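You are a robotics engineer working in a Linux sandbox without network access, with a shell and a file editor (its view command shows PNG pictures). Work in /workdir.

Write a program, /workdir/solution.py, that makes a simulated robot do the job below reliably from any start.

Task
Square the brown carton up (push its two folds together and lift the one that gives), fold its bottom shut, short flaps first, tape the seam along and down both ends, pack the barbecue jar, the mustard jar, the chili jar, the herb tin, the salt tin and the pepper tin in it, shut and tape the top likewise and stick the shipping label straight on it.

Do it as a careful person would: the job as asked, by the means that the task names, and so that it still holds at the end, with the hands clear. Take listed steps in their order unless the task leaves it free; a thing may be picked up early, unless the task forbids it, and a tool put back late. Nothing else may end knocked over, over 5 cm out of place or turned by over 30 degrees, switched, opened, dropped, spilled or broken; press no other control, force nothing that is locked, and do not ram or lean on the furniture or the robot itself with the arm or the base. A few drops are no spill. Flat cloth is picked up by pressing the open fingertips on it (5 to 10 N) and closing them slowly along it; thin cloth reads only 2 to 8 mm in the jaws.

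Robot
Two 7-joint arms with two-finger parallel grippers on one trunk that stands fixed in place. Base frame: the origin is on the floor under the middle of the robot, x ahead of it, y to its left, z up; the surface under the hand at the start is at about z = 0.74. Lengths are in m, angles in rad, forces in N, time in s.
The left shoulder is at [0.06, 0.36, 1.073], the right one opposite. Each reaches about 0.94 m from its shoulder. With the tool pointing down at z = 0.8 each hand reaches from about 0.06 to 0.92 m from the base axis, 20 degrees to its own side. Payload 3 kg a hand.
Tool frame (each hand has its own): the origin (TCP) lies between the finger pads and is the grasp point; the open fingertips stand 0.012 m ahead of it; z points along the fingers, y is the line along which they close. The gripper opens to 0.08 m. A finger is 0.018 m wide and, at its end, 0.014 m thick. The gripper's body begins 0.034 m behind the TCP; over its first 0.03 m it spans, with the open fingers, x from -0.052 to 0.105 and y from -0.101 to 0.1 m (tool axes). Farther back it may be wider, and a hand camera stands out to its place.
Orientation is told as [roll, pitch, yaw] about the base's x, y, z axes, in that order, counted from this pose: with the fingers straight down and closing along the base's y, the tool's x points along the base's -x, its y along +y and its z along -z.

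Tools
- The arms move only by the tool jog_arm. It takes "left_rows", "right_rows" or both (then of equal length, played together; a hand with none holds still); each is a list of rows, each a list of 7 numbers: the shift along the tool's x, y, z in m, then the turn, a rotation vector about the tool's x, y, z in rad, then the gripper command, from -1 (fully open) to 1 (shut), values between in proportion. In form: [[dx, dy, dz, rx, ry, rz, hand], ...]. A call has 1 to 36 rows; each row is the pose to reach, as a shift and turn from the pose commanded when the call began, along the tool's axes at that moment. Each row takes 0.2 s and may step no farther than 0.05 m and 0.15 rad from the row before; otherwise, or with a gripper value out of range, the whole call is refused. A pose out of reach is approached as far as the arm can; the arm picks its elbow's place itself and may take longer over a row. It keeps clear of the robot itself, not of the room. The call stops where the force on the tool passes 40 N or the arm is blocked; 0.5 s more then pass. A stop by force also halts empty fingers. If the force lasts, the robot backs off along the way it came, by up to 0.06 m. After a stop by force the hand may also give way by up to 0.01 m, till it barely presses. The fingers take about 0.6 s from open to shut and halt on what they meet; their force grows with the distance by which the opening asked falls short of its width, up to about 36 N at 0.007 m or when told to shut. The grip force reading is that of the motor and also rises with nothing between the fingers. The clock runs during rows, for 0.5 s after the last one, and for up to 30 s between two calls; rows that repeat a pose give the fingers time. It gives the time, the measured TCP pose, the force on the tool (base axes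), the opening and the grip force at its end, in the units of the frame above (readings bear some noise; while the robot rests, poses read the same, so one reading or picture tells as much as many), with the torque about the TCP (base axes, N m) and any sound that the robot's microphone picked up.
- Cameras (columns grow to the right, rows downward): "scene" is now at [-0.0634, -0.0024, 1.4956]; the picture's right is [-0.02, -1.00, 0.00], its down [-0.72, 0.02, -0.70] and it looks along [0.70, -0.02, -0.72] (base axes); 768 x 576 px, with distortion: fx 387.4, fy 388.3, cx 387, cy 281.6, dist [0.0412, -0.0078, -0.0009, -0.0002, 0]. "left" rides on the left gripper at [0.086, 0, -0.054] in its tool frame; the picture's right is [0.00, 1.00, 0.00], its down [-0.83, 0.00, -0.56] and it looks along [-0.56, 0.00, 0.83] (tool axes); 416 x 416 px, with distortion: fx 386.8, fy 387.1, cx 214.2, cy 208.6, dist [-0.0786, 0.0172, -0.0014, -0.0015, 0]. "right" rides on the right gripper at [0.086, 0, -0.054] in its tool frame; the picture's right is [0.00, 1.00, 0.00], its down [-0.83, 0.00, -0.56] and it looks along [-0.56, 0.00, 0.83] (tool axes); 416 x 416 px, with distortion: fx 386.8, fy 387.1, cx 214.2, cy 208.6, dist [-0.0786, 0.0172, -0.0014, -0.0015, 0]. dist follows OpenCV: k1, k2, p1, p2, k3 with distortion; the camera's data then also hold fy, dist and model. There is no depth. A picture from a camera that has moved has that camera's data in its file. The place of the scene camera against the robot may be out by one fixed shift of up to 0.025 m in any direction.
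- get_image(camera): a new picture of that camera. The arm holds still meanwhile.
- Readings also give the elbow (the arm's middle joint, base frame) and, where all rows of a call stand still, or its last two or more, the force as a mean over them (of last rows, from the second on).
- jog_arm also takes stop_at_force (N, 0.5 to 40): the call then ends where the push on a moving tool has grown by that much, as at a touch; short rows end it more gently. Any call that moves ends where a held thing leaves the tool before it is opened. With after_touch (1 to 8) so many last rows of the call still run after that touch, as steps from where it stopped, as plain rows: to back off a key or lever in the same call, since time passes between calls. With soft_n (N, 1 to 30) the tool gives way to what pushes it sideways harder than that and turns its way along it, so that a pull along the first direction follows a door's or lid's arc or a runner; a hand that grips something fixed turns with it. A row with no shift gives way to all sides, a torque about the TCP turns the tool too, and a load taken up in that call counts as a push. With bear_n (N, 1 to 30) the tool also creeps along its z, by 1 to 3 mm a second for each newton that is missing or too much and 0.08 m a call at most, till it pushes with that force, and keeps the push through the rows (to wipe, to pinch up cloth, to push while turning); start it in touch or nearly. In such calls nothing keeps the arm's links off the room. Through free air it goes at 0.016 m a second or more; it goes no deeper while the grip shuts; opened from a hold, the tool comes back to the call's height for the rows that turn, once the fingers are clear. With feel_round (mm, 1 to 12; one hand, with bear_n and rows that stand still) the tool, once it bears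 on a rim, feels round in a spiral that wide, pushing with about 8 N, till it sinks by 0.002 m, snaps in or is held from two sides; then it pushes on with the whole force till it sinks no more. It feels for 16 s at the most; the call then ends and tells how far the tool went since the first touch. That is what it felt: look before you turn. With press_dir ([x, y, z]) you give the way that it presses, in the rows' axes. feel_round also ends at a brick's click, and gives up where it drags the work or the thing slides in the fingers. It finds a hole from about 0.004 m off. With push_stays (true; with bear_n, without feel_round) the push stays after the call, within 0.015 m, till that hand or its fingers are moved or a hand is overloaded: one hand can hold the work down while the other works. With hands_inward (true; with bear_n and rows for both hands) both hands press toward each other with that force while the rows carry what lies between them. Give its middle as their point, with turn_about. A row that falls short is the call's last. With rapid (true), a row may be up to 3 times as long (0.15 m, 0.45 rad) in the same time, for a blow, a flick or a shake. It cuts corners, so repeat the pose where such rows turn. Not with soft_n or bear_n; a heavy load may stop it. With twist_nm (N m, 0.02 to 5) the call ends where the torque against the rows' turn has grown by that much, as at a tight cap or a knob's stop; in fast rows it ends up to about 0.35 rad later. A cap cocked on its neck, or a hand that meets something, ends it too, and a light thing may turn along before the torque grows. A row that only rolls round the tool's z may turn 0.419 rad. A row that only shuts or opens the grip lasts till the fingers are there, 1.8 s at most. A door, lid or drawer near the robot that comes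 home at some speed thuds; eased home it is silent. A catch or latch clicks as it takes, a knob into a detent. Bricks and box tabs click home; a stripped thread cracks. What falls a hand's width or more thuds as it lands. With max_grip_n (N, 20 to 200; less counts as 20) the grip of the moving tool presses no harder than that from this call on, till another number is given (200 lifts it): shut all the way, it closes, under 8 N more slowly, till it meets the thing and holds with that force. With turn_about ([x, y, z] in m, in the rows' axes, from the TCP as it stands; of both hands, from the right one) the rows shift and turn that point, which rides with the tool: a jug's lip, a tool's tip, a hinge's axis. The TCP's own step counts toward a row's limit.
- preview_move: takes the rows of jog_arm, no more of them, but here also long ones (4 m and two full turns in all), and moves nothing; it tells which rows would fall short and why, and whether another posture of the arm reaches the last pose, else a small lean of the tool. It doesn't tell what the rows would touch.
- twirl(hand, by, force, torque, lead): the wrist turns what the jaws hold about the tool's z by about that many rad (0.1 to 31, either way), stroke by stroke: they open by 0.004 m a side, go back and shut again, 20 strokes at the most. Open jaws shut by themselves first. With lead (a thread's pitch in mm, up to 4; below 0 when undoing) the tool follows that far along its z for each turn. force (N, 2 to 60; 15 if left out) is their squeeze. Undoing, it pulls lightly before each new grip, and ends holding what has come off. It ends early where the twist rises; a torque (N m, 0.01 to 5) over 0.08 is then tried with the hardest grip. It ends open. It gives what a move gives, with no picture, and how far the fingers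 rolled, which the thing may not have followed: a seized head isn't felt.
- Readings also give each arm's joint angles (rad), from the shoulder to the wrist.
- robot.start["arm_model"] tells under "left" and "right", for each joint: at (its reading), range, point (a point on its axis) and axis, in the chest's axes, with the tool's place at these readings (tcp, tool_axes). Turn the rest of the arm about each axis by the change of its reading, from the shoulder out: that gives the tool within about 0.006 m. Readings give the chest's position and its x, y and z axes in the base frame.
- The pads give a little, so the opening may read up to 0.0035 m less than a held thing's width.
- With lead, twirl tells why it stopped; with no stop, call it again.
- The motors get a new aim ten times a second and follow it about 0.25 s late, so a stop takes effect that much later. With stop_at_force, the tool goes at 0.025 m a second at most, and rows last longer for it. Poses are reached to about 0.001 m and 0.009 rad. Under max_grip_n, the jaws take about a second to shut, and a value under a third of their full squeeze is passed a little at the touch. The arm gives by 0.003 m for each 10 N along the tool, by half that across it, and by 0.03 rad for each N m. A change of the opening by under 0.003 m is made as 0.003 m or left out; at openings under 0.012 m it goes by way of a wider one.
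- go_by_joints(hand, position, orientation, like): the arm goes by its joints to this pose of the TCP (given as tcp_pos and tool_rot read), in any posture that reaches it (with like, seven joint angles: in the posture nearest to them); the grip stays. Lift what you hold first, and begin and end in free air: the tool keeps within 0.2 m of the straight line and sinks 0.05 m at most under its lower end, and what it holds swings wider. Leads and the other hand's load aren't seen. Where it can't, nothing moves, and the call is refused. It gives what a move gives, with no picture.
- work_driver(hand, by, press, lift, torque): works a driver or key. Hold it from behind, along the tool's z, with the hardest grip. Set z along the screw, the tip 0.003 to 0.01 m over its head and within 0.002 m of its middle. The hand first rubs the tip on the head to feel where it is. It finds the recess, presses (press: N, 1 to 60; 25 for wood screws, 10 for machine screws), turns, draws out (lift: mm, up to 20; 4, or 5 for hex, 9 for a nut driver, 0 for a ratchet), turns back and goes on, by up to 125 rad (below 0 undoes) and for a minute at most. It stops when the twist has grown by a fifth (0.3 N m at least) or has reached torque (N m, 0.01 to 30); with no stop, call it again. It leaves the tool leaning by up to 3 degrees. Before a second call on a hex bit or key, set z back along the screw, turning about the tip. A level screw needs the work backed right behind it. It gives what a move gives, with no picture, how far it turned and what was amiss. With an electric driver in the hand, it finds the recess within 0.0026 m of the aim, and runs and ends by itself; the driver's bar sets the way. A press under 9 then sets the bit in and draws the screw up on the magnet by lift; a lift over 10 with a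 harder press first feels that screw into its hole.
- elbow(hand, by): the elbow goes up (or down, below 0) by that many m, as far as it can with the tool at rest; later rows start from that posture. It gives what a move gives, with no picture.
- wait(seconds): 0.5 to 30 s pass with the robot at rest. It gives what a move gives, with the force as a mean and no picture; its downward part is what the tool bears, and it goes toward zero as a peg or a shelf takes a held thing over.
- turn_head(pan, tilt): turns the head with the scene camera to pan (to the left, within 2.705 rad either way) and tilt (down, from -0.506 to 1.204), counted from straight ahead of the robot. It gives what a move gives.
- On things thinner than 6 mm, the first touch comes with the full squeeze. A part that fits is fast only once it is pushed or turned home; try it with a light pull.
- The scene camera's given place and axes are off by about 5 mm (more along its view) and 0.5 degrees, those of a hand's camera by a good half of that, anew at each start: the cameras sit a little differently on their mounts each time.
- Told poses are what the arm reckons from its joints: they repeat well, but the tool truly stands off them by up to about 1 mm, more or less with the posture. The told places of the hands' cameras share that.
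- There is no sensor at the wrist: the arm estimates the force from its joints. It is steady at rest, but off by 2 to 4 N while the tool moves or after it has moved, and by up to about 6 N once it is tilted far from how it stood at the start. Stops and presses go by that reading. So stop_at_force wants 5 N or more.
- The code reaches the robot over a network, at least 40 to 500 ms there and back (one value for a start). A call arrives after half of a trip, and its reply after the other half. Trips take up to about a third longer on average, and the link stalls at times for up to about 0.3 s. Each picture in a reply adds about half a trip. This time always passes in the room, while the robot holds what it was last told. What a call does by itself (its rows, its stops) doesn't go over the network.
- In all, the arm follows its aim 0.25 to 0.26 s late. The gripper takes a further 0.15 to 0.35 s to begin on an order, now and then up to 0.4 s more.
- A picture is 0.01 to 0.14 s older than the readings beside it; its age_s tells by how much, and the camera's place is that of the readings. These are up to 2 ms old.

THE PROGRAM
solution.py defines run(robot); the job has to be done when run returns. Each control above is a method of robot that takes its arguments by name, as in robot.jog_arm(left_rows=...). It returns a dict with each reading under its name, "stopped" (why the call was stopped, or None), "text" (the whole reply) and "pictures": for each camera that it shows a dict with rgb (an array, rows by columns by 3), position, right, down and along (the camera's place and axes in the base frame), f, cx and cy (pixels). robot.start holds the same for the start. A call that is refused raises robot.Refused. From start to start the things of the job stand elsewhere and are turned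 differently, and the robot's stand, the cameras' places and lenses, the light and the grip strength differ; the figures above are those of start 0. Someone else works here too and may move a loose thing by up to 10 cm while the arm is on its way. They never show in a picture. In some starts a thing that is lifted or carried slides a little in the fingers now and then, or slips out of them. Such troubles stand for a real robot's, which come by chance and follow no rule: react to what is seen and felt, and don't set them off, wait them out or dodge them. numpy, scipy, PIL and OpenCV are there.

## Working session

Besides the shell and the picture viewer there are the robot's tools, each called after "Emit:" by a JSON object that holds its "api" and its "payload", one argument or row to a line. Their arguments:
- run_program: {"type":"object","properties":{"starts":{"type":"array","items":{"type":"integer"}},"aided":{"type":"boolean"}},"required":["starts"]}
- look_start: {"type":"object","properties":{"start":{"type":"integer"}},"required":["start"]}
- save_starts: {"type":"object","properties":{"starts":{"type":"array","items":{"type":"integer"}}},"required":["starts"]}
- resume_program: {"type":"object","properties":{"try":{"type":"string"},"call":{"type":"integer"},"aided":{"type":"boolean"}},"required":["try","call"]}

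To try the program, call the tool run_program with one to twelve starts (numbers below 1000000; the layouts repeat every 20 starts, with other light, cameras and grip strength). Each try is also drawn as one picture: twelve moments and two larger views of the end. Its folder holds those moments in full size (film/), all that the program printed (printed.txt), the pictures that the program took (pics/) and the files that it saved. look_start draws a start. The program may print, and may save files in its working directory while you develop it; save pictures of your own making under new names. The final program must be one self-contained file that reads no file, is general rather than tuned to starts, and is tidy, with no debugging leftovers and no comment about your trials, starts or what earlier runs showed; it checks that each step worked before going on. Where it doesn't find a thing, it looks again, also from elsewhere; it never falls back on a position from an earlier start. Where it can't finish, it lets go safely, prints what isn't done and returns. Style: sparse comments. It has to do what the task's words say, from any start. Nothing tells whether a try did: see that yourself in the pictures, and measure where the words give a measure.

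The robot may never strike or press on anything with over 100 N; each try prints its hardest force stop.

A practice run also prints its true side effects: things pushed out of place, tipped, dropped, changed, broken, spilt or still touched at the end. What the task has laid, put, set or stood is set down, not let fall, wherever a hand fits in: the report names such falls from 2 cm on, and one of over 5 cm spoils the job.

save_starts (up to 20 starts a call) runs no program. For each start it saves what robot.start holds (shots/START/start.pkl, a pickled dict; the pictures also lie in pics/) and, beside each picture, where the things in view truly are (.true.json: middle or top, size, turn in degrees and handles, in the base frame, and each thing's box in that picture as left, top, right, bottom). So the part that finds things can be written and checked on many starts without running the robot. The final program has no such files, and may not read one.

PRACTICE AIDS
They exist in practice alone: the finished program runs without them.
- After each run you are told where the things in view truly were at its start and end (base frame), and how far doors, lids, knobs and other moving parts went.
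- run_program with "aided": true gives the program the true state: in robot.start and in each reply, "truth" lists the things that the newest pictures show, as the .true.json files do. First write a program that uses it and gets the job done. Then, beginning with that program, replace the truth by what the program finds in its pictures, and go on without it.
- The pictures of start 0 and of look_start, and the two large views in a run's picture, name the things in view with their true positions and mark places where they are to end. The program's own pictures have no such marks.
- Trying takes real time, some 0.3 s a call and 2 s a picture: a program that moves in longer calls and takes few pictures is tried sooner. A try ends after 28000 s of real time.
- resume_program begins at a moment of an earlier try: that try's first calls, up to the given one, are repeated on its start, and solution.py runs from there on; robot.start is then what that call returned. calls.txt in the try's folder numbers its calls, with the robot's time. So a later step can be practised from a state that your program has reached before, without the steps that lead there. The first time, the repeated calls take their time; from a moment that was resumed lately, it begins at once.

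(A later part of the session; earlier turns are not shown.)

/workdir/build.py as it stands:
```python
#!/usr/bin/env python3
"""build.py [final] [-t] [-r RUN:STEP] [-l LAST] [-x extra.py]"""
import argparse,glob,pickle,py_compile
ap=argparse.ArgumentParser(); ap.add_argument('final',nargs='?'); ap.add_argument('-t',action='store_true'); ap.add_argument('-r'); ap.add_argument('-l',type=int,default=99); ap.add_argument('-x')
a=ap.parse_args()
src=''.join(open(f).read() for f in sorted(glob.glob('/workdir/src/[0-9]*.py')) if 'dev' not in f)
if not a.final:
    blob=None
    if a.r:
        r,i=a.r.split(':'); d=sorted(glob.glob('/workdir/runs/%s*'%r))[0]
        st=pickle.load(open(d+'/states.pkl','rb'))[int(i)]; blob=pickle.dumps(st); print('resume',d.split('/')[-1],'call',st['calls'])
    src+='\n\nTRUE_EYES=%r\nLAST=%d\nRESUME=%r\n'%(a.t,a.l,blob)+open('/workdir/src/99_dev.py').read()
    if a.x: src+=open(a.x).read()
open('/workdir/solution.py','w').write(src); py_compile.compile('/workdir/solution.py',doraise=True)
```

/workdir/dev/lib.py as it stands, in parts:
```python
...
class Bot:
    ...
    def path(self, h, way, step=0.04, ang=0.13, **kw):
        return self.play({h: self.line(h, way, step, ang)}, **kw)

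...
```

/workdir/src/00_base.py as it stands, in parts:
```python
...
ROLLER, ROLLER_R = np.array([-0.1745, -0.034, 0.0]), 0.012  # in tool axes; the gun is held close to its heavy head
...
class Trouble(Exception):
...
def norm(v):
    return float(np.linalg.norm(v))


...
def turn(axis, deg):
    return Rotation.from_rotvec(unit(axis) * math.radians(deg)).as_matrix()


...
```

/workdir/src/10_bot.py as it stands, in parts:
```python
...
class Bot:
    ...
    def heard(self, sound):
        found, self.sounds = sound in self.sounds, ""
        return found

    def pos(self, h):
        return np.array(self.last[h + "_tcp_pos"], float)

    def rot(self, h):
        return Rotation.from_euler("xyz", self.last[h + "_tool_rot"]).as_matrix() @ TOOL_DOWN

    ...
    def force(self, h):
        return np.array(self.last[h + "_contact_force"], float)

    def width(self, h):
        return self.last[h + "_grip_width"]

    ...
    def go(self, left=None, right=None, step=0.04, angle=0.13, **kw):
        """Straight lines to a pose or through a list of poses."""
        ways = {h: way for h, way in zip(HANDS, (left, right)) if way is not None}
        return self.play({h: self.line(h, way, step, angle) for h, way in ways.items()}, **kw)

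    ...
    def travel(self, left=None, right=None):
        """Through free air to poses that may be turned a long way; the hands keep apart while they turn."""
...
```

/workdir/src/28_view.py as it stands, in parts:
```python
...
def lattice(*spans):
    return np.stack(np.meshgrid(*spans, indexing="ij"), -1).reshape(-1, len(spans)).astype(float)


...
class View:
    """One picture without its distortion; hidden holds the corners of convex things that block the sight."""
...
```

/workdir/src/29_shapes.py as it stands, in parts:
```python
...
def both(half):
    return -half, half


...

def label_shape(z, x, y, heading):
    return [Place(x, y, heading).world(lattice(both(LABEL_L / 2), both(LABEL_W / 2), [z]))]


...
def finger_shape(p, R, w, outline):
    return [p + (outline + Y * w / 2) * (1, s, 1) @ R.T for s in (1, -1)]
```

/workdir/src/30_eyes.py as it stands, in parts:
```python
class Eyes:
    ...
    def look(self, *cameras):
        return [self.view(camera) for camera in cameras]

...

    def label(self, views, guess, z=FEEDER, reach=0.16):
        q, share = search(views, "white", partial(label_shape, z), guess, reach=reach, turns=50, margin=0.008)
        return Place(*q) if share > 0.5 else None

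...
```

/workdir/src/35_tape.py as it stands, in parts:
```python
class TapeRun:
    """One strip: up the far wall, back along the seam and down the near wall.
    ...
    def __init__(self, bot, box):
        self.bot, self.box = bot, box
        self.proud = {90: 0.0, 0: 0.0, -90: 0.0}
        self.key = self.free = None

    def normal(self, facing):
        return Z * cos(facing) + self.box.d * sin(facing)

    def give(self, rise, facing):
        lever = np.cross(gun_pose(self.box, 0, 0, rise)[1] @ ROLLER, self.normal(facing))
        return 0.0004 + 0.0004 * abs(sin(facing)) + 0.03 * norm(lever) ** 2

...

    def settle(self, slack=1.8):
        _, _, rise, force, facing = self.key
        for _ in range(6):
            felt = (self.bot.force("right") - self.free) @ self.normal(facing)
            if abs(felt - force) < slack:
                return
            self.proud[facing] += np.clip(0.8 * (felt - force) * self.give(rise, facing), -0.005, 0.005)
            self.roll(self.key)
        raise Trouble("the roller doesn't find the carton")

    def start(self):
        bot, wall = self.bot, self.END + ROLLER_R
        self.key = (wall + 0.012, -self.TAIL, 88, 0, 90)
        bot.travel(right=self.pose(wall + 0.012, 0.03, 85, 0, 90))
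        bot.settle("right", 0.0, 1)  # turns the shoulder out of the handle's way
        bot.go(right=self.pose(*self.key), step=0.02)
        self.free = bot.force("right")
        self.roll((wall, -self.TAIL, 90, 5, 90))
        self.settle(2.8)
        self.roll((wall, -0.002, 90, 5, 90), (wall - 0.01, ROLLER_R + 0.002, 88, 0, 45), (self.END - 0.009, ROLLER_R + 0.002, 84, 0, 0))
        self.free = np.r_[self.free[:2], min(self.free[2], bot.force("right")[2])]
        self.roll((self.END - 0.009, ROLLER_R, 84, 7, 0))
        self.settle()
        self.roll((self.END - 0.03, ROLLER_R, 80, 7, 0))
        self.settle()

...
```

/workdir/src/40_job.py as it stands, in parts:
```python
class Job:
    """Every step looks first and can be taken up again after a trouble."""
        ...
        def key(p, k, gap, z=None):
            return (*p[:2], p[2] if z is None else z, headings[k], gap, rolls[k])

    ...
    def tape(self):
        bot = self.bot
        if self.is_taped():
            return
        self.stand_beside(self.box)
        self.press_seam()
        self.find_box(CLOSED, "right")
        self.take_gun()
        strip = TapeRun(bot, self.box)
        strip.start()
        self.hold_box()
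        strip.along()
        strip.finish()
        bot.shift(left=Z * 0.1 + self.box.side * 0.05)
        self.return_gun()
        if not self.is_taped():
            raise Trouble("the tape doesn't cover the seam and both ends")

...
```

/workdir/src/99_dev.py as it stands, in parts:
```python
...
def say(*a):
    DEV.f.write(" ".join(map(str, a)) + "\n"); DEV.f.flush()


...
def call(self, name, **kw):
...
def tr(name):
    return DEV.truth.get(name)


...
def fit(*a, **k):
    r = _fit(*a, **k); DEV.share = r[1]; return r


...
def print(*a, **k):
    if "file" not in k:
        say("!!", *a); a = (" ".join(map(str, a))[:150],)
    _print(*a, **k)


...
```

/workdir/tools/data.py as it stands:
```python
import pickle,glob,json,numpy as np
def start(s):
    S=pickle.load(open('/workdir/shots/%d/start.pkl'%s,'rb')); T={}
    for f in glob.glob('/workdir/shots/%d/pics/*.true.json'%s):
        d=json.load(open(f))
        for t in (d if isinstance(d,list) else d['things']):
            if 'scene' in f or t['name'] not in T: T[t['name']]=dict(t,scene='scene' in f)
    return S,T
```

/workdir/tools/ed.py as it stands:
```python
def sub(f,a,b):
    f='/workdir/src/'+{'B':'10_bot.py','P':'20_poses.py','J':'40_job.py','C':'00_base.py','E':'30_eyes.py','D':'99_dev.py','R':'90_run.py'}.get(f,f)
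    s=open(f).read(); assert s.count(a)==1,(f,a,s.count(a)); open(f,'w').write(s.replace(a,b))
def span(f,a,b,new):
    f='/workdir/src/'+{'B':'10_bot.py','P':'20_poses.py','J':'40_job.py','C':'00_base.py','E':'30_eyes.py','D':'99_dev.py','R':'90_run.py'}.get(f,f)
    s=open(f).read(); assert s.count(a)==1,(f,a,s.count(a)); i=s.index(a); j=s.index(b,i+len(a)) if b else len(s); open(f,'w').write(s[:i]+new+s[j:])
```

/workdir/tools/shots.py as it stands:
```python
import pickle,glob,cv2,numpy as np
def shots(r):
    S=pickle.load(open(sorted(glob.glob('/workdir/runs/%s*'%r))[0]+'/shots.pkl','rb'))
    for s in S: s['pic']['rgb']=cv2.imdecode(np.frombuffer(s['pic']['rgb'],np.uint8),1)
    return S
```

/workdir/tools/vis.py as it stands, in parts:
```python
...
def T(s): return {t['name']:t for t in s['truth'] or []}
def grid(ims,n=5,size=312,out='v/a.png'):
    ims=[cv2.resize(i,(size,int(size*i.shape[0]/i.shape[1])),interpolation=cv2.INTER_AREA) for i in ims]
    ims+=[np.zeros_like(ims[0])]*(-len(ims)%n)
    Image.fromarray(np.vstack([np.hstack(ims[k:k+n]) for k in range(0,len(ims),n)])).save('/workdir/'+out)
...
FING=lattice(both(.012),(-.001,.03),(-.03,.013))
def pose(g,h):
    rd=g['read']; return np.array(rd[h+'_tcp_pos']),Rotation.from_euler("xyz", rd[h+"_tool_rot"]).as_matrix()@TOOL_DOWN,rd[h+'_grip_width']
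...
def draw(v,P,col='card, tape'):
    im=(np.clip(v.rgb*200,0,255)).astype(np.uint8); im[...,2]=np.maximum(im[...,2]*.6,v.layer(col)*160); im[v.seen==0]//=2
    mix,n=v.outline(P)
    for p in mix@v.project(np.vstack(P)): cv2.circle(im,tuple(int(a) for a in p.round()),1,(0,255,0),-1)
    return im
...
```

```bash
cd /workdir && grep -E "tape:139[89]|tape:140[0-9]|taped|!!" runs/059*/log.txt | grep -v "take_gun\|return_gun\|find_box" | head -64 | sed 's/  */ /g; s/\[ /[/g; s/ \]/]/g; s/\([ \[-]\)0\./\1./g; s/ [0-9.]* [^ ]*tape:/ /; s/q\[[^]]*\]//' | cut -c1-120; python3 - <<'E'
import sys; sys.path.insert(0,'/workdir/tools')
from vis import *
S=shots('059_start7')
tl=[s for s in S if s.get('what')=='tails']
grid([s['pic']['rgb'] for s in tl[:8]],4,340)
E
```

```text
 242 1401 | r [.718 -.355 1.137] F[-4 5 -1] w0.0221 
 243 1401 | r [.718 .033 1.136] F[-5 2 -3] w0.0221 
 244 1401 | r [.718 .033 1.136] F[-7 5 -4] w0.0221 
 245 1401 | r [.727 .037 1.06] F[-6 4 -3] w0.0221 
 246 1401 | r [.714 .032 1.059] F[-1 7 -2] w0.0222 
 247 1401 | r [.685 .019 1.121] F[-3 5 -2] w0.0221 
 248 1401 | r [.684 .02 1.12] F[-3 5 6] w0.0221 
 249 1401 | r [.684 .02 1.12] F[-3 5 5] w0.0221 
 250 1401 | r [.653 .008 1.12] F[-4 5 6] w0.0221 
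 251 1401 | r [.653 .008 1.12] F[-4 5 5] w0.0221 
 252 1402>hold_box:1378 | l [.539 .034 .945] F[-2 0 1] w0.0750 
 253 1402>hold_box:1379 | l [.539 .033 .943] F[-3 0 18] w0.0747 
 254 1402>hold_box:1380 | l [.539 .033 .943] F[-4 0 20] w0.0747 
 255 1403 | r [.582 -.021 1.107] F[-3 4 3] w0.0221 
 256 1403 | r [.496 -.055 1.093] F[-4 5 2] w0.0221 
 257 1403 | r [.496 -.054 1.092] F[-5 5 3] w0.0221 
 258 1403 | r [.422 -.085 1.084] F[-4 6 3] w0.0221 
 259 1403 | r [.363 -.108 1.08] F[-4 4 4] w0.0221 
 260 1404 | r [.296 -.135 1.023] F[-4 4 -1] w0.0221 
 261 1404 | r [.309 -.13 1.024] F[-9 3 -4] w0.0226 
 262 1404 | r [.308 -.13 1.002] F[-8 3 -1] w0.0229 
 263 1404 | r [.31 -.129 1.002] F[-9 2 -1] w0.0229 
 264 1404 | r [.311 -.128 1.002] F[-7 3 -2] w0.0231 
 265 1404 | r [.315 -.127 1.003] F[-8 4 -2] w0.0237 
 266 1404 | r [.318 -.126 1.003] F[-8 2 -3] w0.0243 
 267 1404 | r [.319 -.125 1.002] F[-9 3 -2] w0.0244 
 268 1404 | r [.32 -.125 1.002] F[-11 3 -3] w0.0248 
!! tape the bottom: the roller doesn't find the carton
 309 1401 | r [.724 -.353 1.137] F[-5 4 -1] w0.0221 
 310 1401 | r [.725 .044 1.136] F[-5 3 -4] w0.0221 
 311 1401 | r [.723 .044 1.137] F[-4 5 -3] w0.0221 
 312 1401 | r [.733 .047 1.06] F[-5 6 -2] w0.0221 
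 313 1401 | r [.72 .042 1.059] F[-2 6 -2] w0.0221 
 314 1401 | r [.691 .03 1.119] F[-5 4 -3] w0.0221 
 315 1401 | r [.691 .03 1.118] F[-2 4 4] w0.0221  >> heard: rip
 316 1401 | r [.66 .016 1.118] F[-2 3 4] w0.0221 
 317 1402>hold_box:1378 | l [.544 .039 .944] F[0 0 2] w0.0751 
 318 1402>hold_box:1379 | l [.544 .039 .943] F[-2 -1 18] w0.0751 
 319 1402>hold_box:1380 | l [.544 .039 .943] F[-2 -1 18] w0.0751 
 320 1403 | r [.591 -.013 1.105] F[-3 5 7] w0.0221  >> heard: rip
 321 1403 | r [.59 -.013 1.105] F[-3 4 3] w0.0221 
 322 1403 | r [.505 -.051 1.091] F[-5 6 4] w0.0221  >> heard: rip, rip
 323 1403 | r [.432 -.082 1.083] F[-4 3 4] w0.0221  >> heard: rip, rip
 324 1403 | r [.373 -.107 1.078] F[-5 4 6] w0.0221  >> heard: rip
 325 1403 | r [.373 -.107 1.079] F[-5 3 3] w0.0221 
 326 1404 | r [.308 -.136 1.022] F[-5 5 -2] w0.0221  >> heard: rip
 327 1404 | r [.32 -.13 1.022] F[-10 4 -2] w0.0232  >> heard: rip
 328 1404 | r [.319 -.131 1.002] F[-8 3 -2] w0.0234  >> heard: rip
 329 1404 | r [.321 -.129 1.001] F[-8 2 -2] w0.0238 
 330 1404 | r [.323 -.128 1.002] F[-8 3 -1] w0.0241 
 331 1404 | r [.326 -.127 1.002] F[-8 2 -1] w0.0249 
 332 1404 | r [.328 -.127 1.001] F[-10 1 -1] w0.0252 
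 333 1404 | r [.328 -.127 .985] F[-7 4 -3] w0.0252 
 334 1404 | r [.331 -.125 .985] F[-9 2 -3] w0.0258 
 335 1404 | r [.376 -.106 1.034] F[-10 2 0] w0.0258 
 336 1404 | r [.39 -.1 1.044] F[-13 1 3] w0.0258 
 337 1404 | r [.403 -.093 1.051] F[-15 0 9] w0.0266 
 338 1404 | r [.416 -.087 1.057] F[-12 0 9] w0.0271 
 339 1404 | r [.416 -.143 1.164] F[-4 4 -2] w0.0236  >> heard: snap
 340 1405 | l [.525 .084 1.035] F[-1 0 2] w0.0751 
 353 1407>is_taped:1388 | l [.754 .128 1.059] F[-1 0 0] w0.0800  | r [.388 -.171 1.059] F[1 1 1] w0.0800 q[.2 -.5 .3 2.6
 354 1407>is_taped:1388 | l [.754 .059 1.06] F[-1 -1 0] w0.0800  | r [.388 -.1 1.059] F[-1 3 0] w0.0800 q[.3 -.4 .4 2.5 
 see taped 1.00
 see taped .00
```

View /workdir/v/a.png

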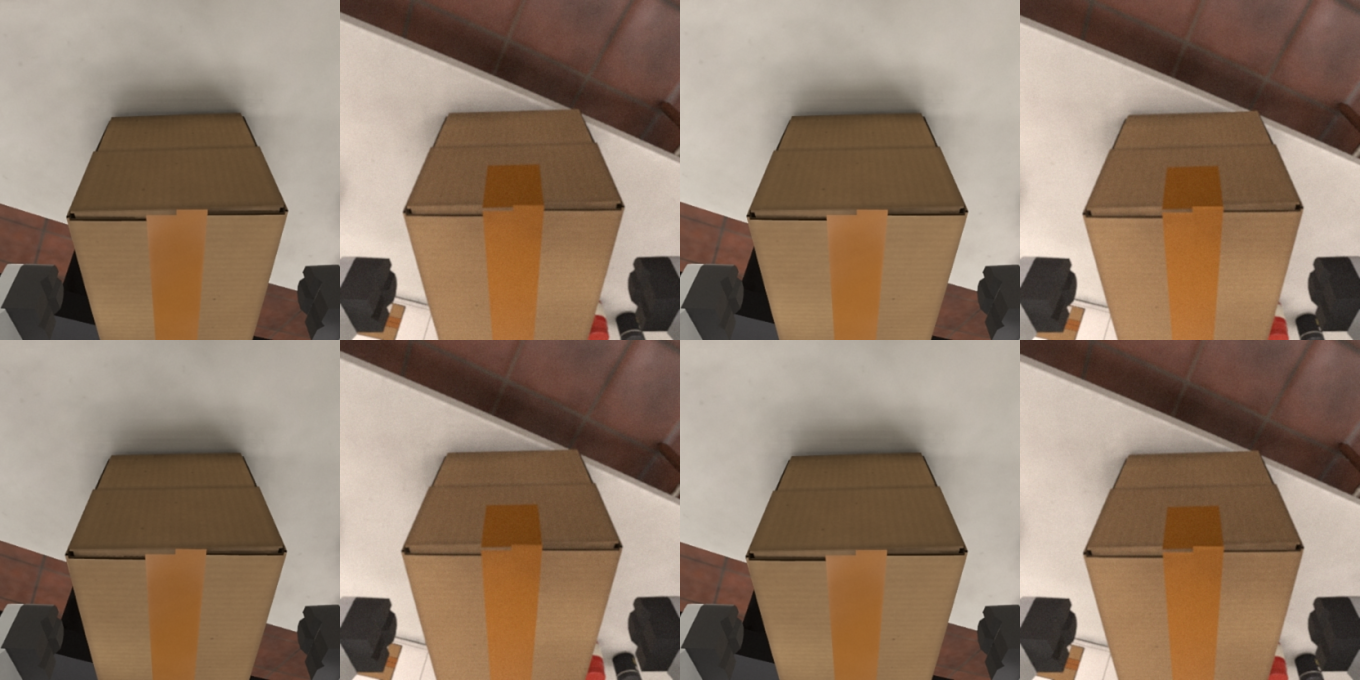

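```bash
cd /workdir && cat > /tmp/x.py <<'E'

def gun_now(bot,tag,box=None):
    bot.call("get_image",camera="right"); t=tr("red tape gun")
    R,p=bot.rot("right"),bot.pos("right")
    c,hd=(R.T@(np.array(a)-p) for a in (t["centre"],t["handles"][0]))
    v=c-hd
    s="   GUN %s handle%s droop %.1f pry %.1f w %.4f Tq%s"%(tag,np.round(hd*1000),np.degrees(np.arcsin(v[2]/norm(v))),np.degrees(np.arctan2(v[1],-v[0]))-10.3,bot.width("right"),np.round(R.T@np.array(bot.last["right_torque"]),2))
    say(s)
_roll=TapeRun.roll
def roll(self,*keys):
    _roll(self,*keys); gun_now(self.bot,str(np.round(np.array(keys[-1])*(1000,1000,1,1,1))))
TapeRun.roll=roll
_tg=Job.take_gun
def tg(self):
    _tg(self); gun_now(self.bot,"lifted")
Job.take_gun=tg
def attempt(self,name,step):
    step(); return True
Job.attempt=attempt
E
./build.py -r 055_start7:6 -l 6 -x /tmp/x.py
```

```text
resume 055_start7 call 212
```

Emit:
{"api": "resume_program", "payload": {
  "try": "055_start7",
  "call": 212,
  "aided": true
}}

```text
start 7: the program ran to its end; ended at 520 s after 82 calls; force stops 0; side effects: mo carton front bottom is still touched; mo gun is still touched; picture: runs/060_start7/film.png
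truly, at the start (base frame, m): brown carton middle [0.635, 0.035, 0.742], turned -90.0 degrees; barbecue jar middle [0.475, 0.208, 0.777], turned 119.0 degrees; brown carton inside top [0.59, 0.035, 0.828], turned -90.0 degrees; mustard jar middle [0.526, 0.408, 0.777], turned 84.0 degrees; chili jar middle [0.788, 0.212, 0.777], turned 158.0 degrees; herb tin middle [0.491, 0.33, 0.769], turned 177.0 degrees; salt tin middle [0.621, 0.337, 0.769], turned -174.0 degrees; pepper tin middle [0.824, 0.04, 0.769], turned -138.0 degrees; shipping label middle [0.71, -0.51, 0.815], turned -90.0 degrees; brown carton back bottom flap middle [0.541, -0.135, 0.752], turned to 0.0 degrees (shut 90.0, open 0.0); brown carton front bottom flap middle [0.541, 0.035, 0.742], turned to 0.0 degrees (shut 90.0, open 0.0); brown carton right bottom flap middle [0.545, -0.17, 0.745], turned to -0.0 degrees (shut 90.0, open 0.0); brown carton left bottom flap middle [0.545, 0.07, 0.749], turned to 0.0 degrees (shut 90.0, open 0.0); brown carton back wall middle [0.635, -0.135, 0.752], turned to 178.0 degrees (shut 90.0, open 0.0); brown carton left wall middle [0.635, 0.07, 0.749], turned to 2.0 degrees (shut 90.0, open 0.0)
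truly, at the end (base frame, m): brown carton middle [0.534, 0.048, 0.876], turned -159.0 degrees; barbecue jar middle [0.627, 0.439, 0.777], turned 117.0 degrees; brown carton inside top [0.565, -0.033, 0.921], turned -159.0 degrees; mustard jar middle [0.526, 0.408, 0.777], turned 84.0 degrees; herb tin middle [0.491, 0.33, 0.769], turned 177.0 degrees; salt tin middle [0.648, 0.339, 0.769], turned -174.0 degrees; pepper tin middle [0.798, 0.347, 0.769], turned -141.0 degrees; brown carton front bottom flap middle [0.549, 0.008, 0.927], turned to 90.3 degrees (shut 90.0, open 0.0); red tape gun middle [0.365, -0.109, 0.987], turned 21.0 degrees; brown carton right bottom flap middle [0.492, -0.062, 0.923], turned to 90.0 degrees (shut 90.0, open 0.0); brown carton back bottom flap middle [0.581, -0.074, 0.927], turned to 90.2 degrees (shut 90.0, open 0.0); brown carton right wall middle [0.452, -0.078, 0.876], turned to 89.9 degrees (shut 90.0, open 0.0); brown carton front top flap middle [0.533, 0.049, 0.783], turned to -1.1 degrees (shut 90.0, open 0.0); brown carton back wall middle [0.597, -0.114, 0.876], turned to 90.1 degrees (shut 90.0, open 0.0); brown carton right top flap middle [0.452, -0.077, 0.786], turned to 0.0 degrees (shut 90.0, open 0.0)
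truly, parts that move: brown carton back bottom flap turns from 90 (shut) to 0 (open) degrees: 0 at the start, 0 to 90.3 on the way, 90.2 at the end; brown carton front bottom flap turns from 90 (shut) to 0 (open) degrees: 0 at the start, 0 to 90.3 on the way, 90.3 at the end; brown carton right bottom flap turns from 90 (shut) to 0 (open) degrees: -0 at the start, -0 to 90 on the way, 90 at the end; brown carton left bottom flap turns from 90 (shut) to 0 (open) degrees: 0 at the start, 0 to 90 on the way, 90 at the end; brown carton back wall turns from 90 (shut) to 0 (open) degrees: 178 at the start, 90.1 to 178 on the way, 90.1 at the end; brown carton left wall turns from 90 (shut) to 0 (open) degrees: 2 at the start, 2 to 89.9 on the way, 89.9 at the end; brown carton right wall turns from 90 (shut) to 0 (open) degrees: 89 at the start, 89 to 89.9 on the way, 89.9 at the end; brown carton front top flap turns from 90 (shut) to 0 (open) degrees: -0.1 at the start, -1.2 to -0.1 on the way, -1.1 at the end
FAILED in tape the bottom Trouble("the roller doesn't find the carton")
```

```bash
cd /workdir && grep -E "GUN|rip|see box|see gun" runs/060*/log.txt | sed 's/  */ /g; s/\[ /[/g; s/ \]/]/g; s/\([ \[-]\)0\./\1./g; s/ [0-9.]* [^ ]*tape:/ /; s/q\[[^]]*\]//' | cut -c1-130
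```

```text
 see box [.564 -.03 21.622] S0.93 .93 [43. 44. 90. 90.] | bbf=43.5 fbf=42.2 lbf=87.6 rbf=87.7
 see box [.564 -.029 21.602] S0.78 .78 err 1 mm .6 deg [90. 90. 90. 90.] | 
 see gun [.603 -.383 10.269] S1.00 1.00 
 238 1399>take_gun:1336>grip_gun:1310 | r [.602 -.383 .805] F[0 2 0] w0.0600 
 239 1399>take_gun:1336>grip_gun:1311 | r [.602 -.384 .768] F[1 1 1] w0.0600 
 240 1399>take_gun:1336>grip_gun:1312 | r [.602 -.384 .769] F[-1 1 4] w0.0221 
 GUN lifted handle[58. -. -1.] droop .6 pry .6 w .0221 T
 GUN [136. -46. 90. 5. 90.] handle[58. -1. -1.] droop .2 pry .9 w .0221 T
 GUN [115. 14. 84. . .] handle[57. -. -1.] droop .4 pry .5 w .0221 T
 251 1401 | r [.685 .018 1.12] F[-4 2 8] w0.0221  >> heard: rip
 GUN [115. 12. 84. 7. .] handle[57. -. -1.] droop .1 pry .5 w .0221 T
 GUN [115. 12. 84. 7. .] handle[57. . -1.] droop .3 pry -.1 w .0221 T
 255 1401 | r [.654 .007 1.121] F[-4 4 5] w0.0221  >> heard: rip
 GUN [94. 12. 80. 7. .] handle[57. . -1.] droop .3 pry .3 w .0221 T
 GUN [85. 12. 58. 7. .] handle[58. . -1.] droop -.1 pry -.1 w .0221 T
 262 1403 | r [.497 -.056 1.092] F[-6 5 6] w0.0221  >> heard: rip, rip
 GUN [20. 12. 48. 7. .] handle[58. -1. -.] droop -.2 pry 1.1 w .0221 T
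 264 1403 | r [.422 -.086 1.084] F[-4 4 2] w0.0221  >> heard: rip, rip
 GUN [-50. 12. 44. 7. .] handle[58. -. -1.] droop .4 pry .6 w .0221 T
 GUN [-50. 12. 44. 7. .] handle[58. -. -1.] droop .4 pry .7 w .0221 T
 268 1403 | r [.363 -.109 1.079] F[-4 4 2] w0.0223  >> heard: rip, rip
 GUN [-109. 12. 42. 7. .] handle[58. -2. -1.] droop -.2 pry 2.0 w .0223 T
 270 1403 | r [.363 -.11 1.078] F[-6 4 5] w0.0223  >> heard: rip
 GUN [-109. 12. 42. 7. .] handle[57. -1. -.] droop -.4 pry 2.1 w .0223 T
 GUN [-143. -12. 25. . -90.] handle[58. . -.] droop -.5 pry -.1 w .0221 T
 274 1404 | r [.309 -.13 1.019] F[-8 4 -3] w0.0229  >> heard: rip
 GUN [-136. -12. 25. 6. -90.] handle[57. 4. 1.] droop -.9 pry -3.6 w .0229 T
 GUN [-136. -12. 25. 6. -90.] handle[56. 5. .] droop -.4 pry -4.4 w .0234 T
 278 1404 | r [.311 -.13 .999] F[-7 2 -3] w0.0237  >> heard: rip
 GUN [-136. -30. 24. 7. -90.] handle[56. 6. -.] droop -.1 pry -5.8 w .0237 T
 GUN [-136. -30. 24. 7. -90.] handle[55. 8. -.] droop -.5 pry -7.2 w .0243 T
 GUN [-136. -30. 24. 7. -90.] handle[55. 8. -1.] droop -.2 pry -8.3 w .0249 T
 GUN [-136. -30. 24. 7. -90.] handle[55. 10. -.] droop -.6 pry -9.7 w .0253 T
 GUN [-136. -30. 24. 7. -90.] handle[54. 10. -.] droop -.4 pry -10.5 w .0256 T
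 GUN [-136. -30. 24. 7. -90.] handle[54. 12. .] droop -.8 pry -12.4 w .0262 T
 GUN [-136. -30. 24. 7. -90.] handle[54. 13. .] droop -.7 pry -13.5 w .0266 T
 strip.finish()
```

```bash
cd /workdir && cat > /tmp/e.py <<'E'
import sys; sys.path.insert(0,'/workdir/tools')
from ed import *
sub('29_shapes.py','def label_shape(','''def handle_shape(p, R, droop, y):
    """The gun's handle in the hand."""
    return [p + lattice((-0.005, 0.09), y + np.array(both(0.0104)), (-0.017, 0.015)) @ (R @ turn(Y, droop)).T]


def label_shape(''')
sub('E','    def label(self','''    def droop(self):
        """By how many degrees the gun has turned between the right hand's pads."""
        shape = partial(handle_shape, self.bot.pos("right"), self.bot.rot("right"))
        q, share = fit(self.look("right"), "red", shape, (0, 0), (8, 0.002), (48, 24, 12, 6))
        return q[0] if share > 0.25 else None

    def label(self''')
E
python3 /tmp/e.py; cat > /tmp/t3.py <<'E'
import sys; sys.path.insert(0,'/workdir/tools')
from vis import *
ims=[]
for r in ('057','060'):
    S=shots(r); prev=[g for g in S if 'shifts' in g][-1]
    for s in S:
        t=T(s).get('red tape gun')
        if s['cam']!='right' or not 0.02<s['read']['right_grip_width']<0.03: continue
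        p,R,w=pose(s,'right'); shifts=prev['shifts']['right']; best=sorted(shifts)[len(shifts)//2:]
        v=View(s['pic'],prev['white']['right'],np.median(best,axis=0)[1:],finger_shape(p,R,w,FING))
        sh=partial(handle_shape,p,R); q,share=fit([v],'red',sh,(0,0),(8,0.002),(48,24,12,6))
        d=R.T@(np.array(t['centre'])-t['handles'][0]) if t else None
        print(r,s['call'],q,'%.2f'%share,t and '%.1f'%np.degrees(np.arcsin(d[2]/norm(d))))
        ims.append(draw(v,sh(*q),'red'))
grid(ims[:10:2]+ims[10:30:2],5,260)
E
python3 /tmp/t3.py | awk 'NR%2'
```

```text
057 227 [6.256 0.001] 0.17 23.4
057 241 [-2.024  0.001] 0.99 0.3
057 255 [-2.231  0.001] 0.98 0.4
057 269 [5.727 0.001] 0.74 2.8
057 283 [5.116 0.002] 0.07 18.6
060 242 [-1.592  0.001] 0.94 0.6
060 250 [-2.355  0.   ] 0.85 0.4
060 254 [-2.298  0.001] 0.93 0.3
060 261 [-2.799  0.001] 0.76 -0.1
060 265 [-3.081  0.   ] 0.72 0.4
060 269 [-3.316 -0.001] 0.57 -0.2
060 273 [-5.134  0.001] 0.46 -0.5
060 277 [11.91  -0.001] 0.44 -0.4
060 281 [15.822 -0.001] 0.28 -0.5
060 285 [0.201 0.   ] 0.00 -0.6
060 289 [-0.75 -0.  ] 0.00 -0.8
060 294 [0.371 0.   ] 0.00 -0.7
```

View /workdir/v/a.png

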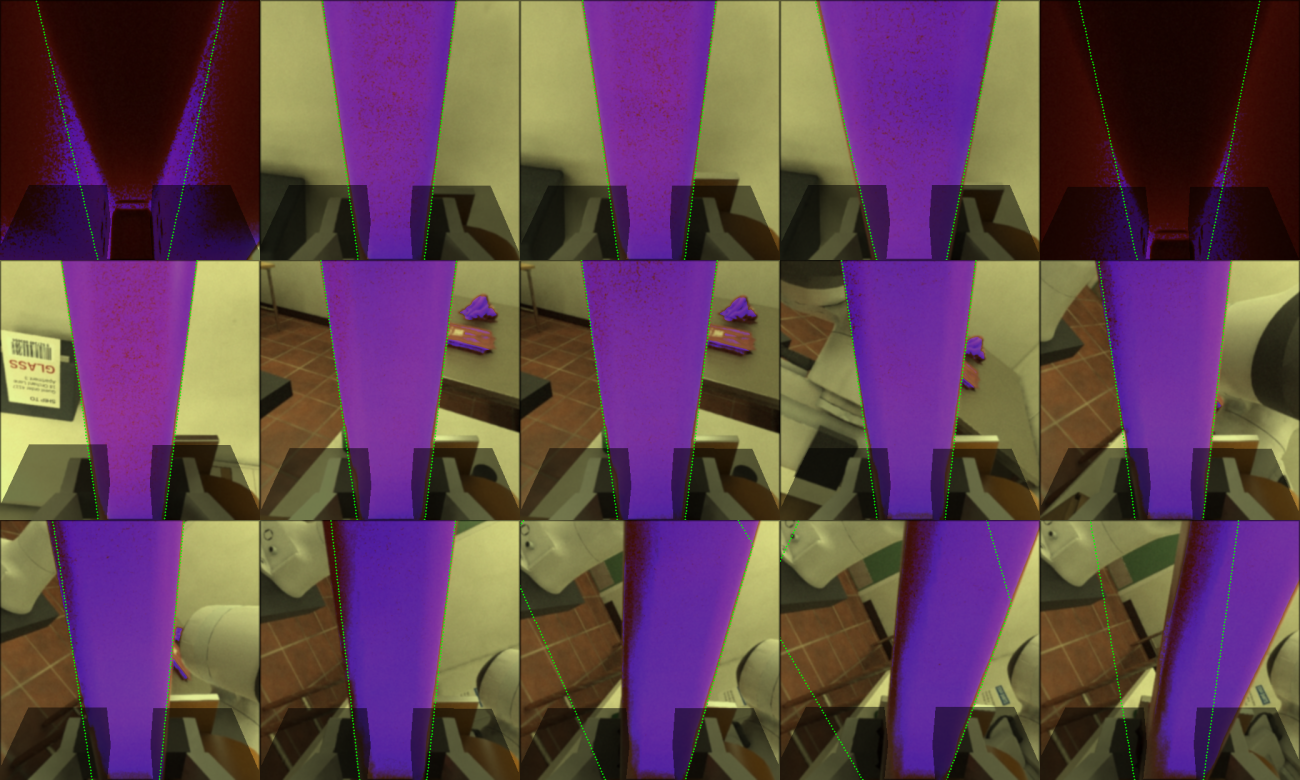

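```bash
cd /workdir && cat > /tmp/e.py <<'E'
import sys; sys.path.insert(0,'/workdir/tools')
from ed import *
sub('29_shapes.py','(-0.017, 0.015)','(-0.0142, 0.0142)')
span('E','    def droop(self):','    def label(self','''    def gun_sits_true(self):
        """Whether it has kept its place between the right hand's pads."""
        shape = partial(handle_shape, self.bot.pos("right"), self.bot.rot("right"))
        (droop, _), share = fit(self.look("right"), "red", shape, (0, 0), (8, 0.002), (48, 24, 12, 6))
        return share > 0.4 and abs(droop) < 4

''')
T='35_tape.py'
sub(T,'        self.key = self.free = None\n','        self.key = self.free = self.width = None\n')
span(T,'    def settle(self','    def start(','''    def felt(self):
        return (self.bot.force("right") - self.free) @ self.normal(self.key[4])

    def pried(self):
        return self.bot.width("right") - self.width

    def push(self, more):
        _, _, rise, _, facing = self.key
        self.proud[facing] -= np.clip(more * self.give(rise, facing), -0.005, 0.005)
        self.roll(self.key)

    def settle(self, slack=1.8):
        """To the key's force, or to as much as the grip bears before the handle pries it open."""
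        for _ in range(7):
            lack = self.key[3] - self.felt()
            if self.pried() > 0.0012:
                self.push(-2)
            elif lack < -slack or (lack > slack and self.pried() < 0.0003):
                self.push(0.8 * lack)
            else:
                return
        raise Trouble("the roller doesn't find the carton")

    def catch(self):
        """Pushes harder till the tape is heard to take."""
        for _ in range(9):
            if self.bot.heard("rip") or self.pried() > 0.0004 or self.felt() > 8:
                return
            self.push(1.2)
        raise Trouble("the roller doesn't find the carton")

''')
span(T,'    def start(self):','        self.roll((wall, -0.002','''    def approach(self):
        bot, wall = self.bot, self.END + ROLLER_R
        self.key = (wall + 0.012, -self.TAIL, 88, 0, 90)
        bot.travel(right=self.pose(wall + 0.012, 0.03, 85, 0, 90))
        bot.settle("right", 0.0, 1)  # turns the shoulder out of the handle's way

    def start(self):
        bot, wall = self.bot, self.END + ROLLER_R
        bot.go(right=self.pose(*self.key), step=0.02)
        self.free, self.width, bot.sounds = bot.force("right"), bot.width("right"), ""
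        self.roll((wall, -self.TAIL, 90, 5, 90))
        self.catch()
''')
sub('J','''        strip.start()
''','''        strip.approach()
        if not self.eyes.gun_sits_true():
            raise Trouble("the tape gun has turned in the fingers")
        strip.start()
''')
E
python3 /tmp/e.py; ./build.py -r 055_start7:6 -l 6 -x /tmp/x.py; cat > tools/G.sh <<'E'
#!/bin/bash
grep -E "$2" $(ls -d /workdir/runs/$1*/ | head -1)log.txt | sed 's/  */ /g; s/\[ /[/g; s/ \]/]/g; s/\([ \[-]\)0\./\1./g; s/ [0-9.]* [^ ]*>\([a-z_]*:[0-9]*\) / \1 /; s/q\[[^]]*\]//g' | cut -c1-${3:-130}
E
chmod +x tools/G.sh
```

```text
resume 055_start7 call 212
```

Emit:
{"api": "resume_program", "payload": {
  "try": "055_start7",
  "call": 212,
  "aided": true
}}

```text
start 7: the program ran to its end; ended at 543 s after 92 calls; force stops 0; side effects: none; picture: runs/061_start7/film.png
truly, at the start (base frame, m): brown carton middle [0.635, 0.035, 0.742], turned -90.0 degrees; barbecue jar middle [0.475, 0.208, 0.777], turned 119.0 degrees; brown carton inside top [0.59, 0.035, 0.828], turned -90.0 degrees; mustard jar middle [0.526, 0.408, 0.777], turned 84.0 degrees; chili jar middle [0.788, 0.212, 0.777], turned 158.0 degrees; herb tin middle [0.491, 0.33, 0.769], turned 177.0 degrees; salt tin middle [0.621, 0.337, 0.769], turned -174.0 degrees; pepper tin middle [0.824, 0.04, 0.769], turned -138.0 degrees; shipping label middle [0.71, -0.51, 0.815], turned -90.0 degrees; brown carton back bottom flap middle [0.541, -0.135, 0.752], turned to 0.0 degrees (shut 90.0, open 0.0); brown carton front bottom flap middle [0.541, 0.035, 0.742], turned to 0.0 degrees (shut 90.0, open 0.0); brown carton right bottom flap middle [0.545, -0.17, 0.745], turned to -0.0 degrees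 (shut 90.0, open 0.0); brown carton left bottom flap middle [0.545, 0.07, 0.749], turned to 0.0 degrees (shut 90.0, open 0.0); brown carton back wall middle [0.635, -0.135, 0.752], turned to 178.0 degrees (shut 90.0, open 0.0); brown carton left wall middle [0.635, 0.07, 0.749], turned to 2.0 degrees (shut 90.0, open 0.0)
truly, at the end (base frame, m): brown carton middle [0.531, 0.054, 0.876], turned -158.0 degrees; barbecue jar middle [0.627, 0.439, 0.777], turned 117.0 degrees; brown carton inside top [0.564, -0.026, 0.921], turned -158.0 degrees; mustard jar middle [0.526, 0.408, 0.777], turned 84.0 degrees; chili jar middle [0.788, 0.246, 0.777], turned 160.0 degrees; herb tin middle [0.491, 0.33, 0.769], turned 177.0 degrees; salt tin middle [0.648, 0.339, 0.769], turned -174.0 degrees; pepper tin middle [0.798, 0.347, 0.769], turned -141.0 degrees; shipping label middle [0.71, -0.51, 0.815], turned -90.0 degrees; brown carton right bottom flap middle [0.491, -0.056, 0.923], turned to 90.0 degrees (shut 90.0, open 0.0); brown carton left bottom flap middle [0.636, 0.003, 0.923], turned to 90.0 degrees (shut 90.0, open 0.0); brown carton right wall middle [0.45, -0.072, 0.876], turned to 89.5 degrees (shut 90.0, open 0.0); brown carton left wall middle [0.676, 0.019, 0.876], turned to 89.5 degrees (shut 90.0, open 0.0); brown carton back bottom flap middle [0.579, -0.067, 0.927], turned to 90.2 degrees (shut 90.0, open 0.0); brown carton front bottom flap middle [0.548, 0.014, 0.927], turned to 90.2 degrees (shut 90.0, open 0.0); brown carton back wall middle [0.595, -0.107, 0.876], turned to 90.5 degrees (shut 90.0, open 0.0)
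truly, parts that move: brown carton back bottom flap turns from 90 (shut) to 0 (open) degrees: 0 at the start, 0 to 90.3 on the way, 90.2 at the end; brown carton front bottom flap turns from 90 (shut) to 0 (open) degrees: 0 at the start, 0 to 90.3 on the way, 90.2 at the end; brown carton right bottom flap turns from 90 (shut) to 0 (open) degrees: -0 at the start, -0 to 90 on the way, 90 at the end; brown carton left bottom flap turns from 90 (shut) to 0 (open) degrees: 0 at the start, 0 to 90 on the way, 90 at the end; brown carton back wall turns from 90 (shut) to 0 (open) degrees: 178 at the start, 90.4 to 178 on the way, 90.5 at the end; brown carton left wall turns from 90 (shut) to 0 (open) degrees: 2 at the start, 2 to 89.5 on the way, 89.5 at the end; brown carton right wall turns from 90 (shut) to 0 (open) degrees: 89 at the start, 89 to 89.6 on the way, 89.5 at the end; brown carton front top flap turns from 90 (shut) to 0 (open) degrees: -0.1 at the start, -0.1 to 1.7 on the way, 1.7 at the end
FAILED in tape the bottom Trouble("the tape doesn't cover the seam and both ends")
```

```bash
cd /workdir && tools/G.sh 061 'GUN|tape:[0-9]+ +\||taped'
```

```text
 GUN lifted handle[58. -. -1.] droop 1.6 pry .4 w .0221 T
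 243 tape:1436 | r [.72 -.356 1.136] F[-4 5 -1] w0.0221 
 244 tape:1436 | r [.718 .033 1.134] F[-2 5 -4] w0.0221 
 245 tape:1436 | r [.718 .034 1.137] F[-3 5 -4] w0.0221 
 247 tape:1439 | r [.728 .036 1.06] F[-3 6 -2] w0.0221 
 248 tape:1439 | r [.715 .031 1.059] F[-1 5 -3] w0.0221 
 GUN [136. -46. 90. 5. 90.] handle[57. -. -2.] droop 1.6 pry 1.1 w .0221 T
 250 tape:1439 | r [.714 .03 1.059] F[-1 6 -3] w0.0222  >> heard: rip
 GUN [136. -46. 90. 5. 90.] handle[57. -1. -1.] droop 1.4 pry 1.6 w .0222 T
 252 tape:1439 | r [.684 .018 1.121] F[-4 4 -1] w0.0221 
 GUN [115. 14. 84. . .] handle[57. -. -1.] droop 1.6 pry .4 w .0221 T
 254 tape:1439 | r [.683 .018 1.121] F[-4 4 8] w0.0221  >> heard: snap, rip
 GUN [115. 12. 84. 7. .] handle[58. -. -1.] droop 1.4 pry .1 w .0221 T
 256 tape:1439 | r [.683 .018 1.121] F[-4 4 8] w0.0221 
 GUN [115. 12. 84. 7. .] handle[58. -. -1.] droop 1.4 pry .1 w .0221 T
 258 tape:1439 | r [.684 .018 1.121] F[-5 4 5] w0.0221 
 GUN [115. 12. 84. 7. .] handle[57. . -1.] droop 1.9 pry .3 w .0221 T
 260 tape:1439 | r [.652 .006 1.121] F[-5 6 4] w0.0221  >> heard: rip
 GUN [94. 12. 80. 7. .] handle[58. -. -2.] droop 1.7 pry .1 w .0221 T
 265 tape:1441 | r [.582 -.022 1.108] F[-5 4 4] w0.0221 
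 GUN [85. 12. 58. 7. .] handle[57. . -1.] droop 2.0 pry .3 w .0221 T
 267 tape:1441 | r [.497 -.057 1.093] F[-6 5 2] w0.0221  >> heard: rip, rip
 GUN [20. 12. 48. 7. .] handle[57. -. .] droop 1.1 pry .1 w .0221 T
 269 tape:1441 | r [.497 -.056 1.092] F[-6 4 6] w0.0221 
 GUN [20. 12. 48. 7. .] handle[57. -. -2.] droop 1.8 pry .4 w .0221 T
 271 tape:1441 | r [.422 -.086 1.085] F[-5 4 5] w0.0221  >> heard: rip, rip
 GUN [-50. 12. 44. 7. .] handle[57. -1. -2.] droop 1.4 pry .9 w .0221 T
 273 tape:1441 | r [.363 -.11 1.08] F[-4 4 6] w0.0221  >> heard: rip, rip
 GUN [-109. 12. 42. 7. .] handle[57. -1. -1.] droop 1.3 pry 1.0 w .0221 T
 275 tape:1442 | r [.298 -.136 1.023] F[-3 4 -2] w0.0221 
 GUN [-143. -12. 25. . -90.] handle[57. . -1.] droop .8 pry -.2 w .0221 T
 277 tape:1442 | r [.309 -.131 1.023] F[-7 3 -2] w0.0231  >> heard: rip
 GUN [-136. -12. 25. 6. -90.] handle[56. 4. -.] droop .5 pry -3.5 w .0231 T
 279 tape:1442 | r [.309 -.131 1.002] F[-6 3 -2] w0.0232  >> heard: rip
 GUN [-136. -30. 24. 7. -90.] handle[56. 5. -.] droop .6 pry -4.5 w .0232 T
 281 tape:1442 | r [.309 -.131 .986] F[-8 5 -2] w0.0232 
 GUN [-136. -46. 24. 7. -90.] handle[57. 4. -1.] droop 1.2 pry -4.4 w .0232 T
 283 tape:1442 | r [.355 -.113 1.033] F[-6 4 -4] w0.0234  >> heard: snap
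 GUN [-136. -46. 46. 5. -90.] handle[57. 4. -1.] droop 1.1 pry -4.0 w .0234 T
 285 tape:1442 | r [.35 -.169 1.144] F[-3 4 -4] w0.0234 
 286 tape:1443 | l [.52 .079 1.034] F[0 0 2] w0.0755 
 298 is_taped:1423 | l [.749 .124 1.06] F[-3 0 1] w0.0800  | r [.378 -.177 1.061] F[0 1 -1] w0.0800 
 299 is_taped:1423 | l [.75 .05 1.06] F[-2 0 0] w0.0800  | r [.38 -.102 1.059] F[0 3 -1] w0.0800 
 see taped 1.00
 see taped .11
```

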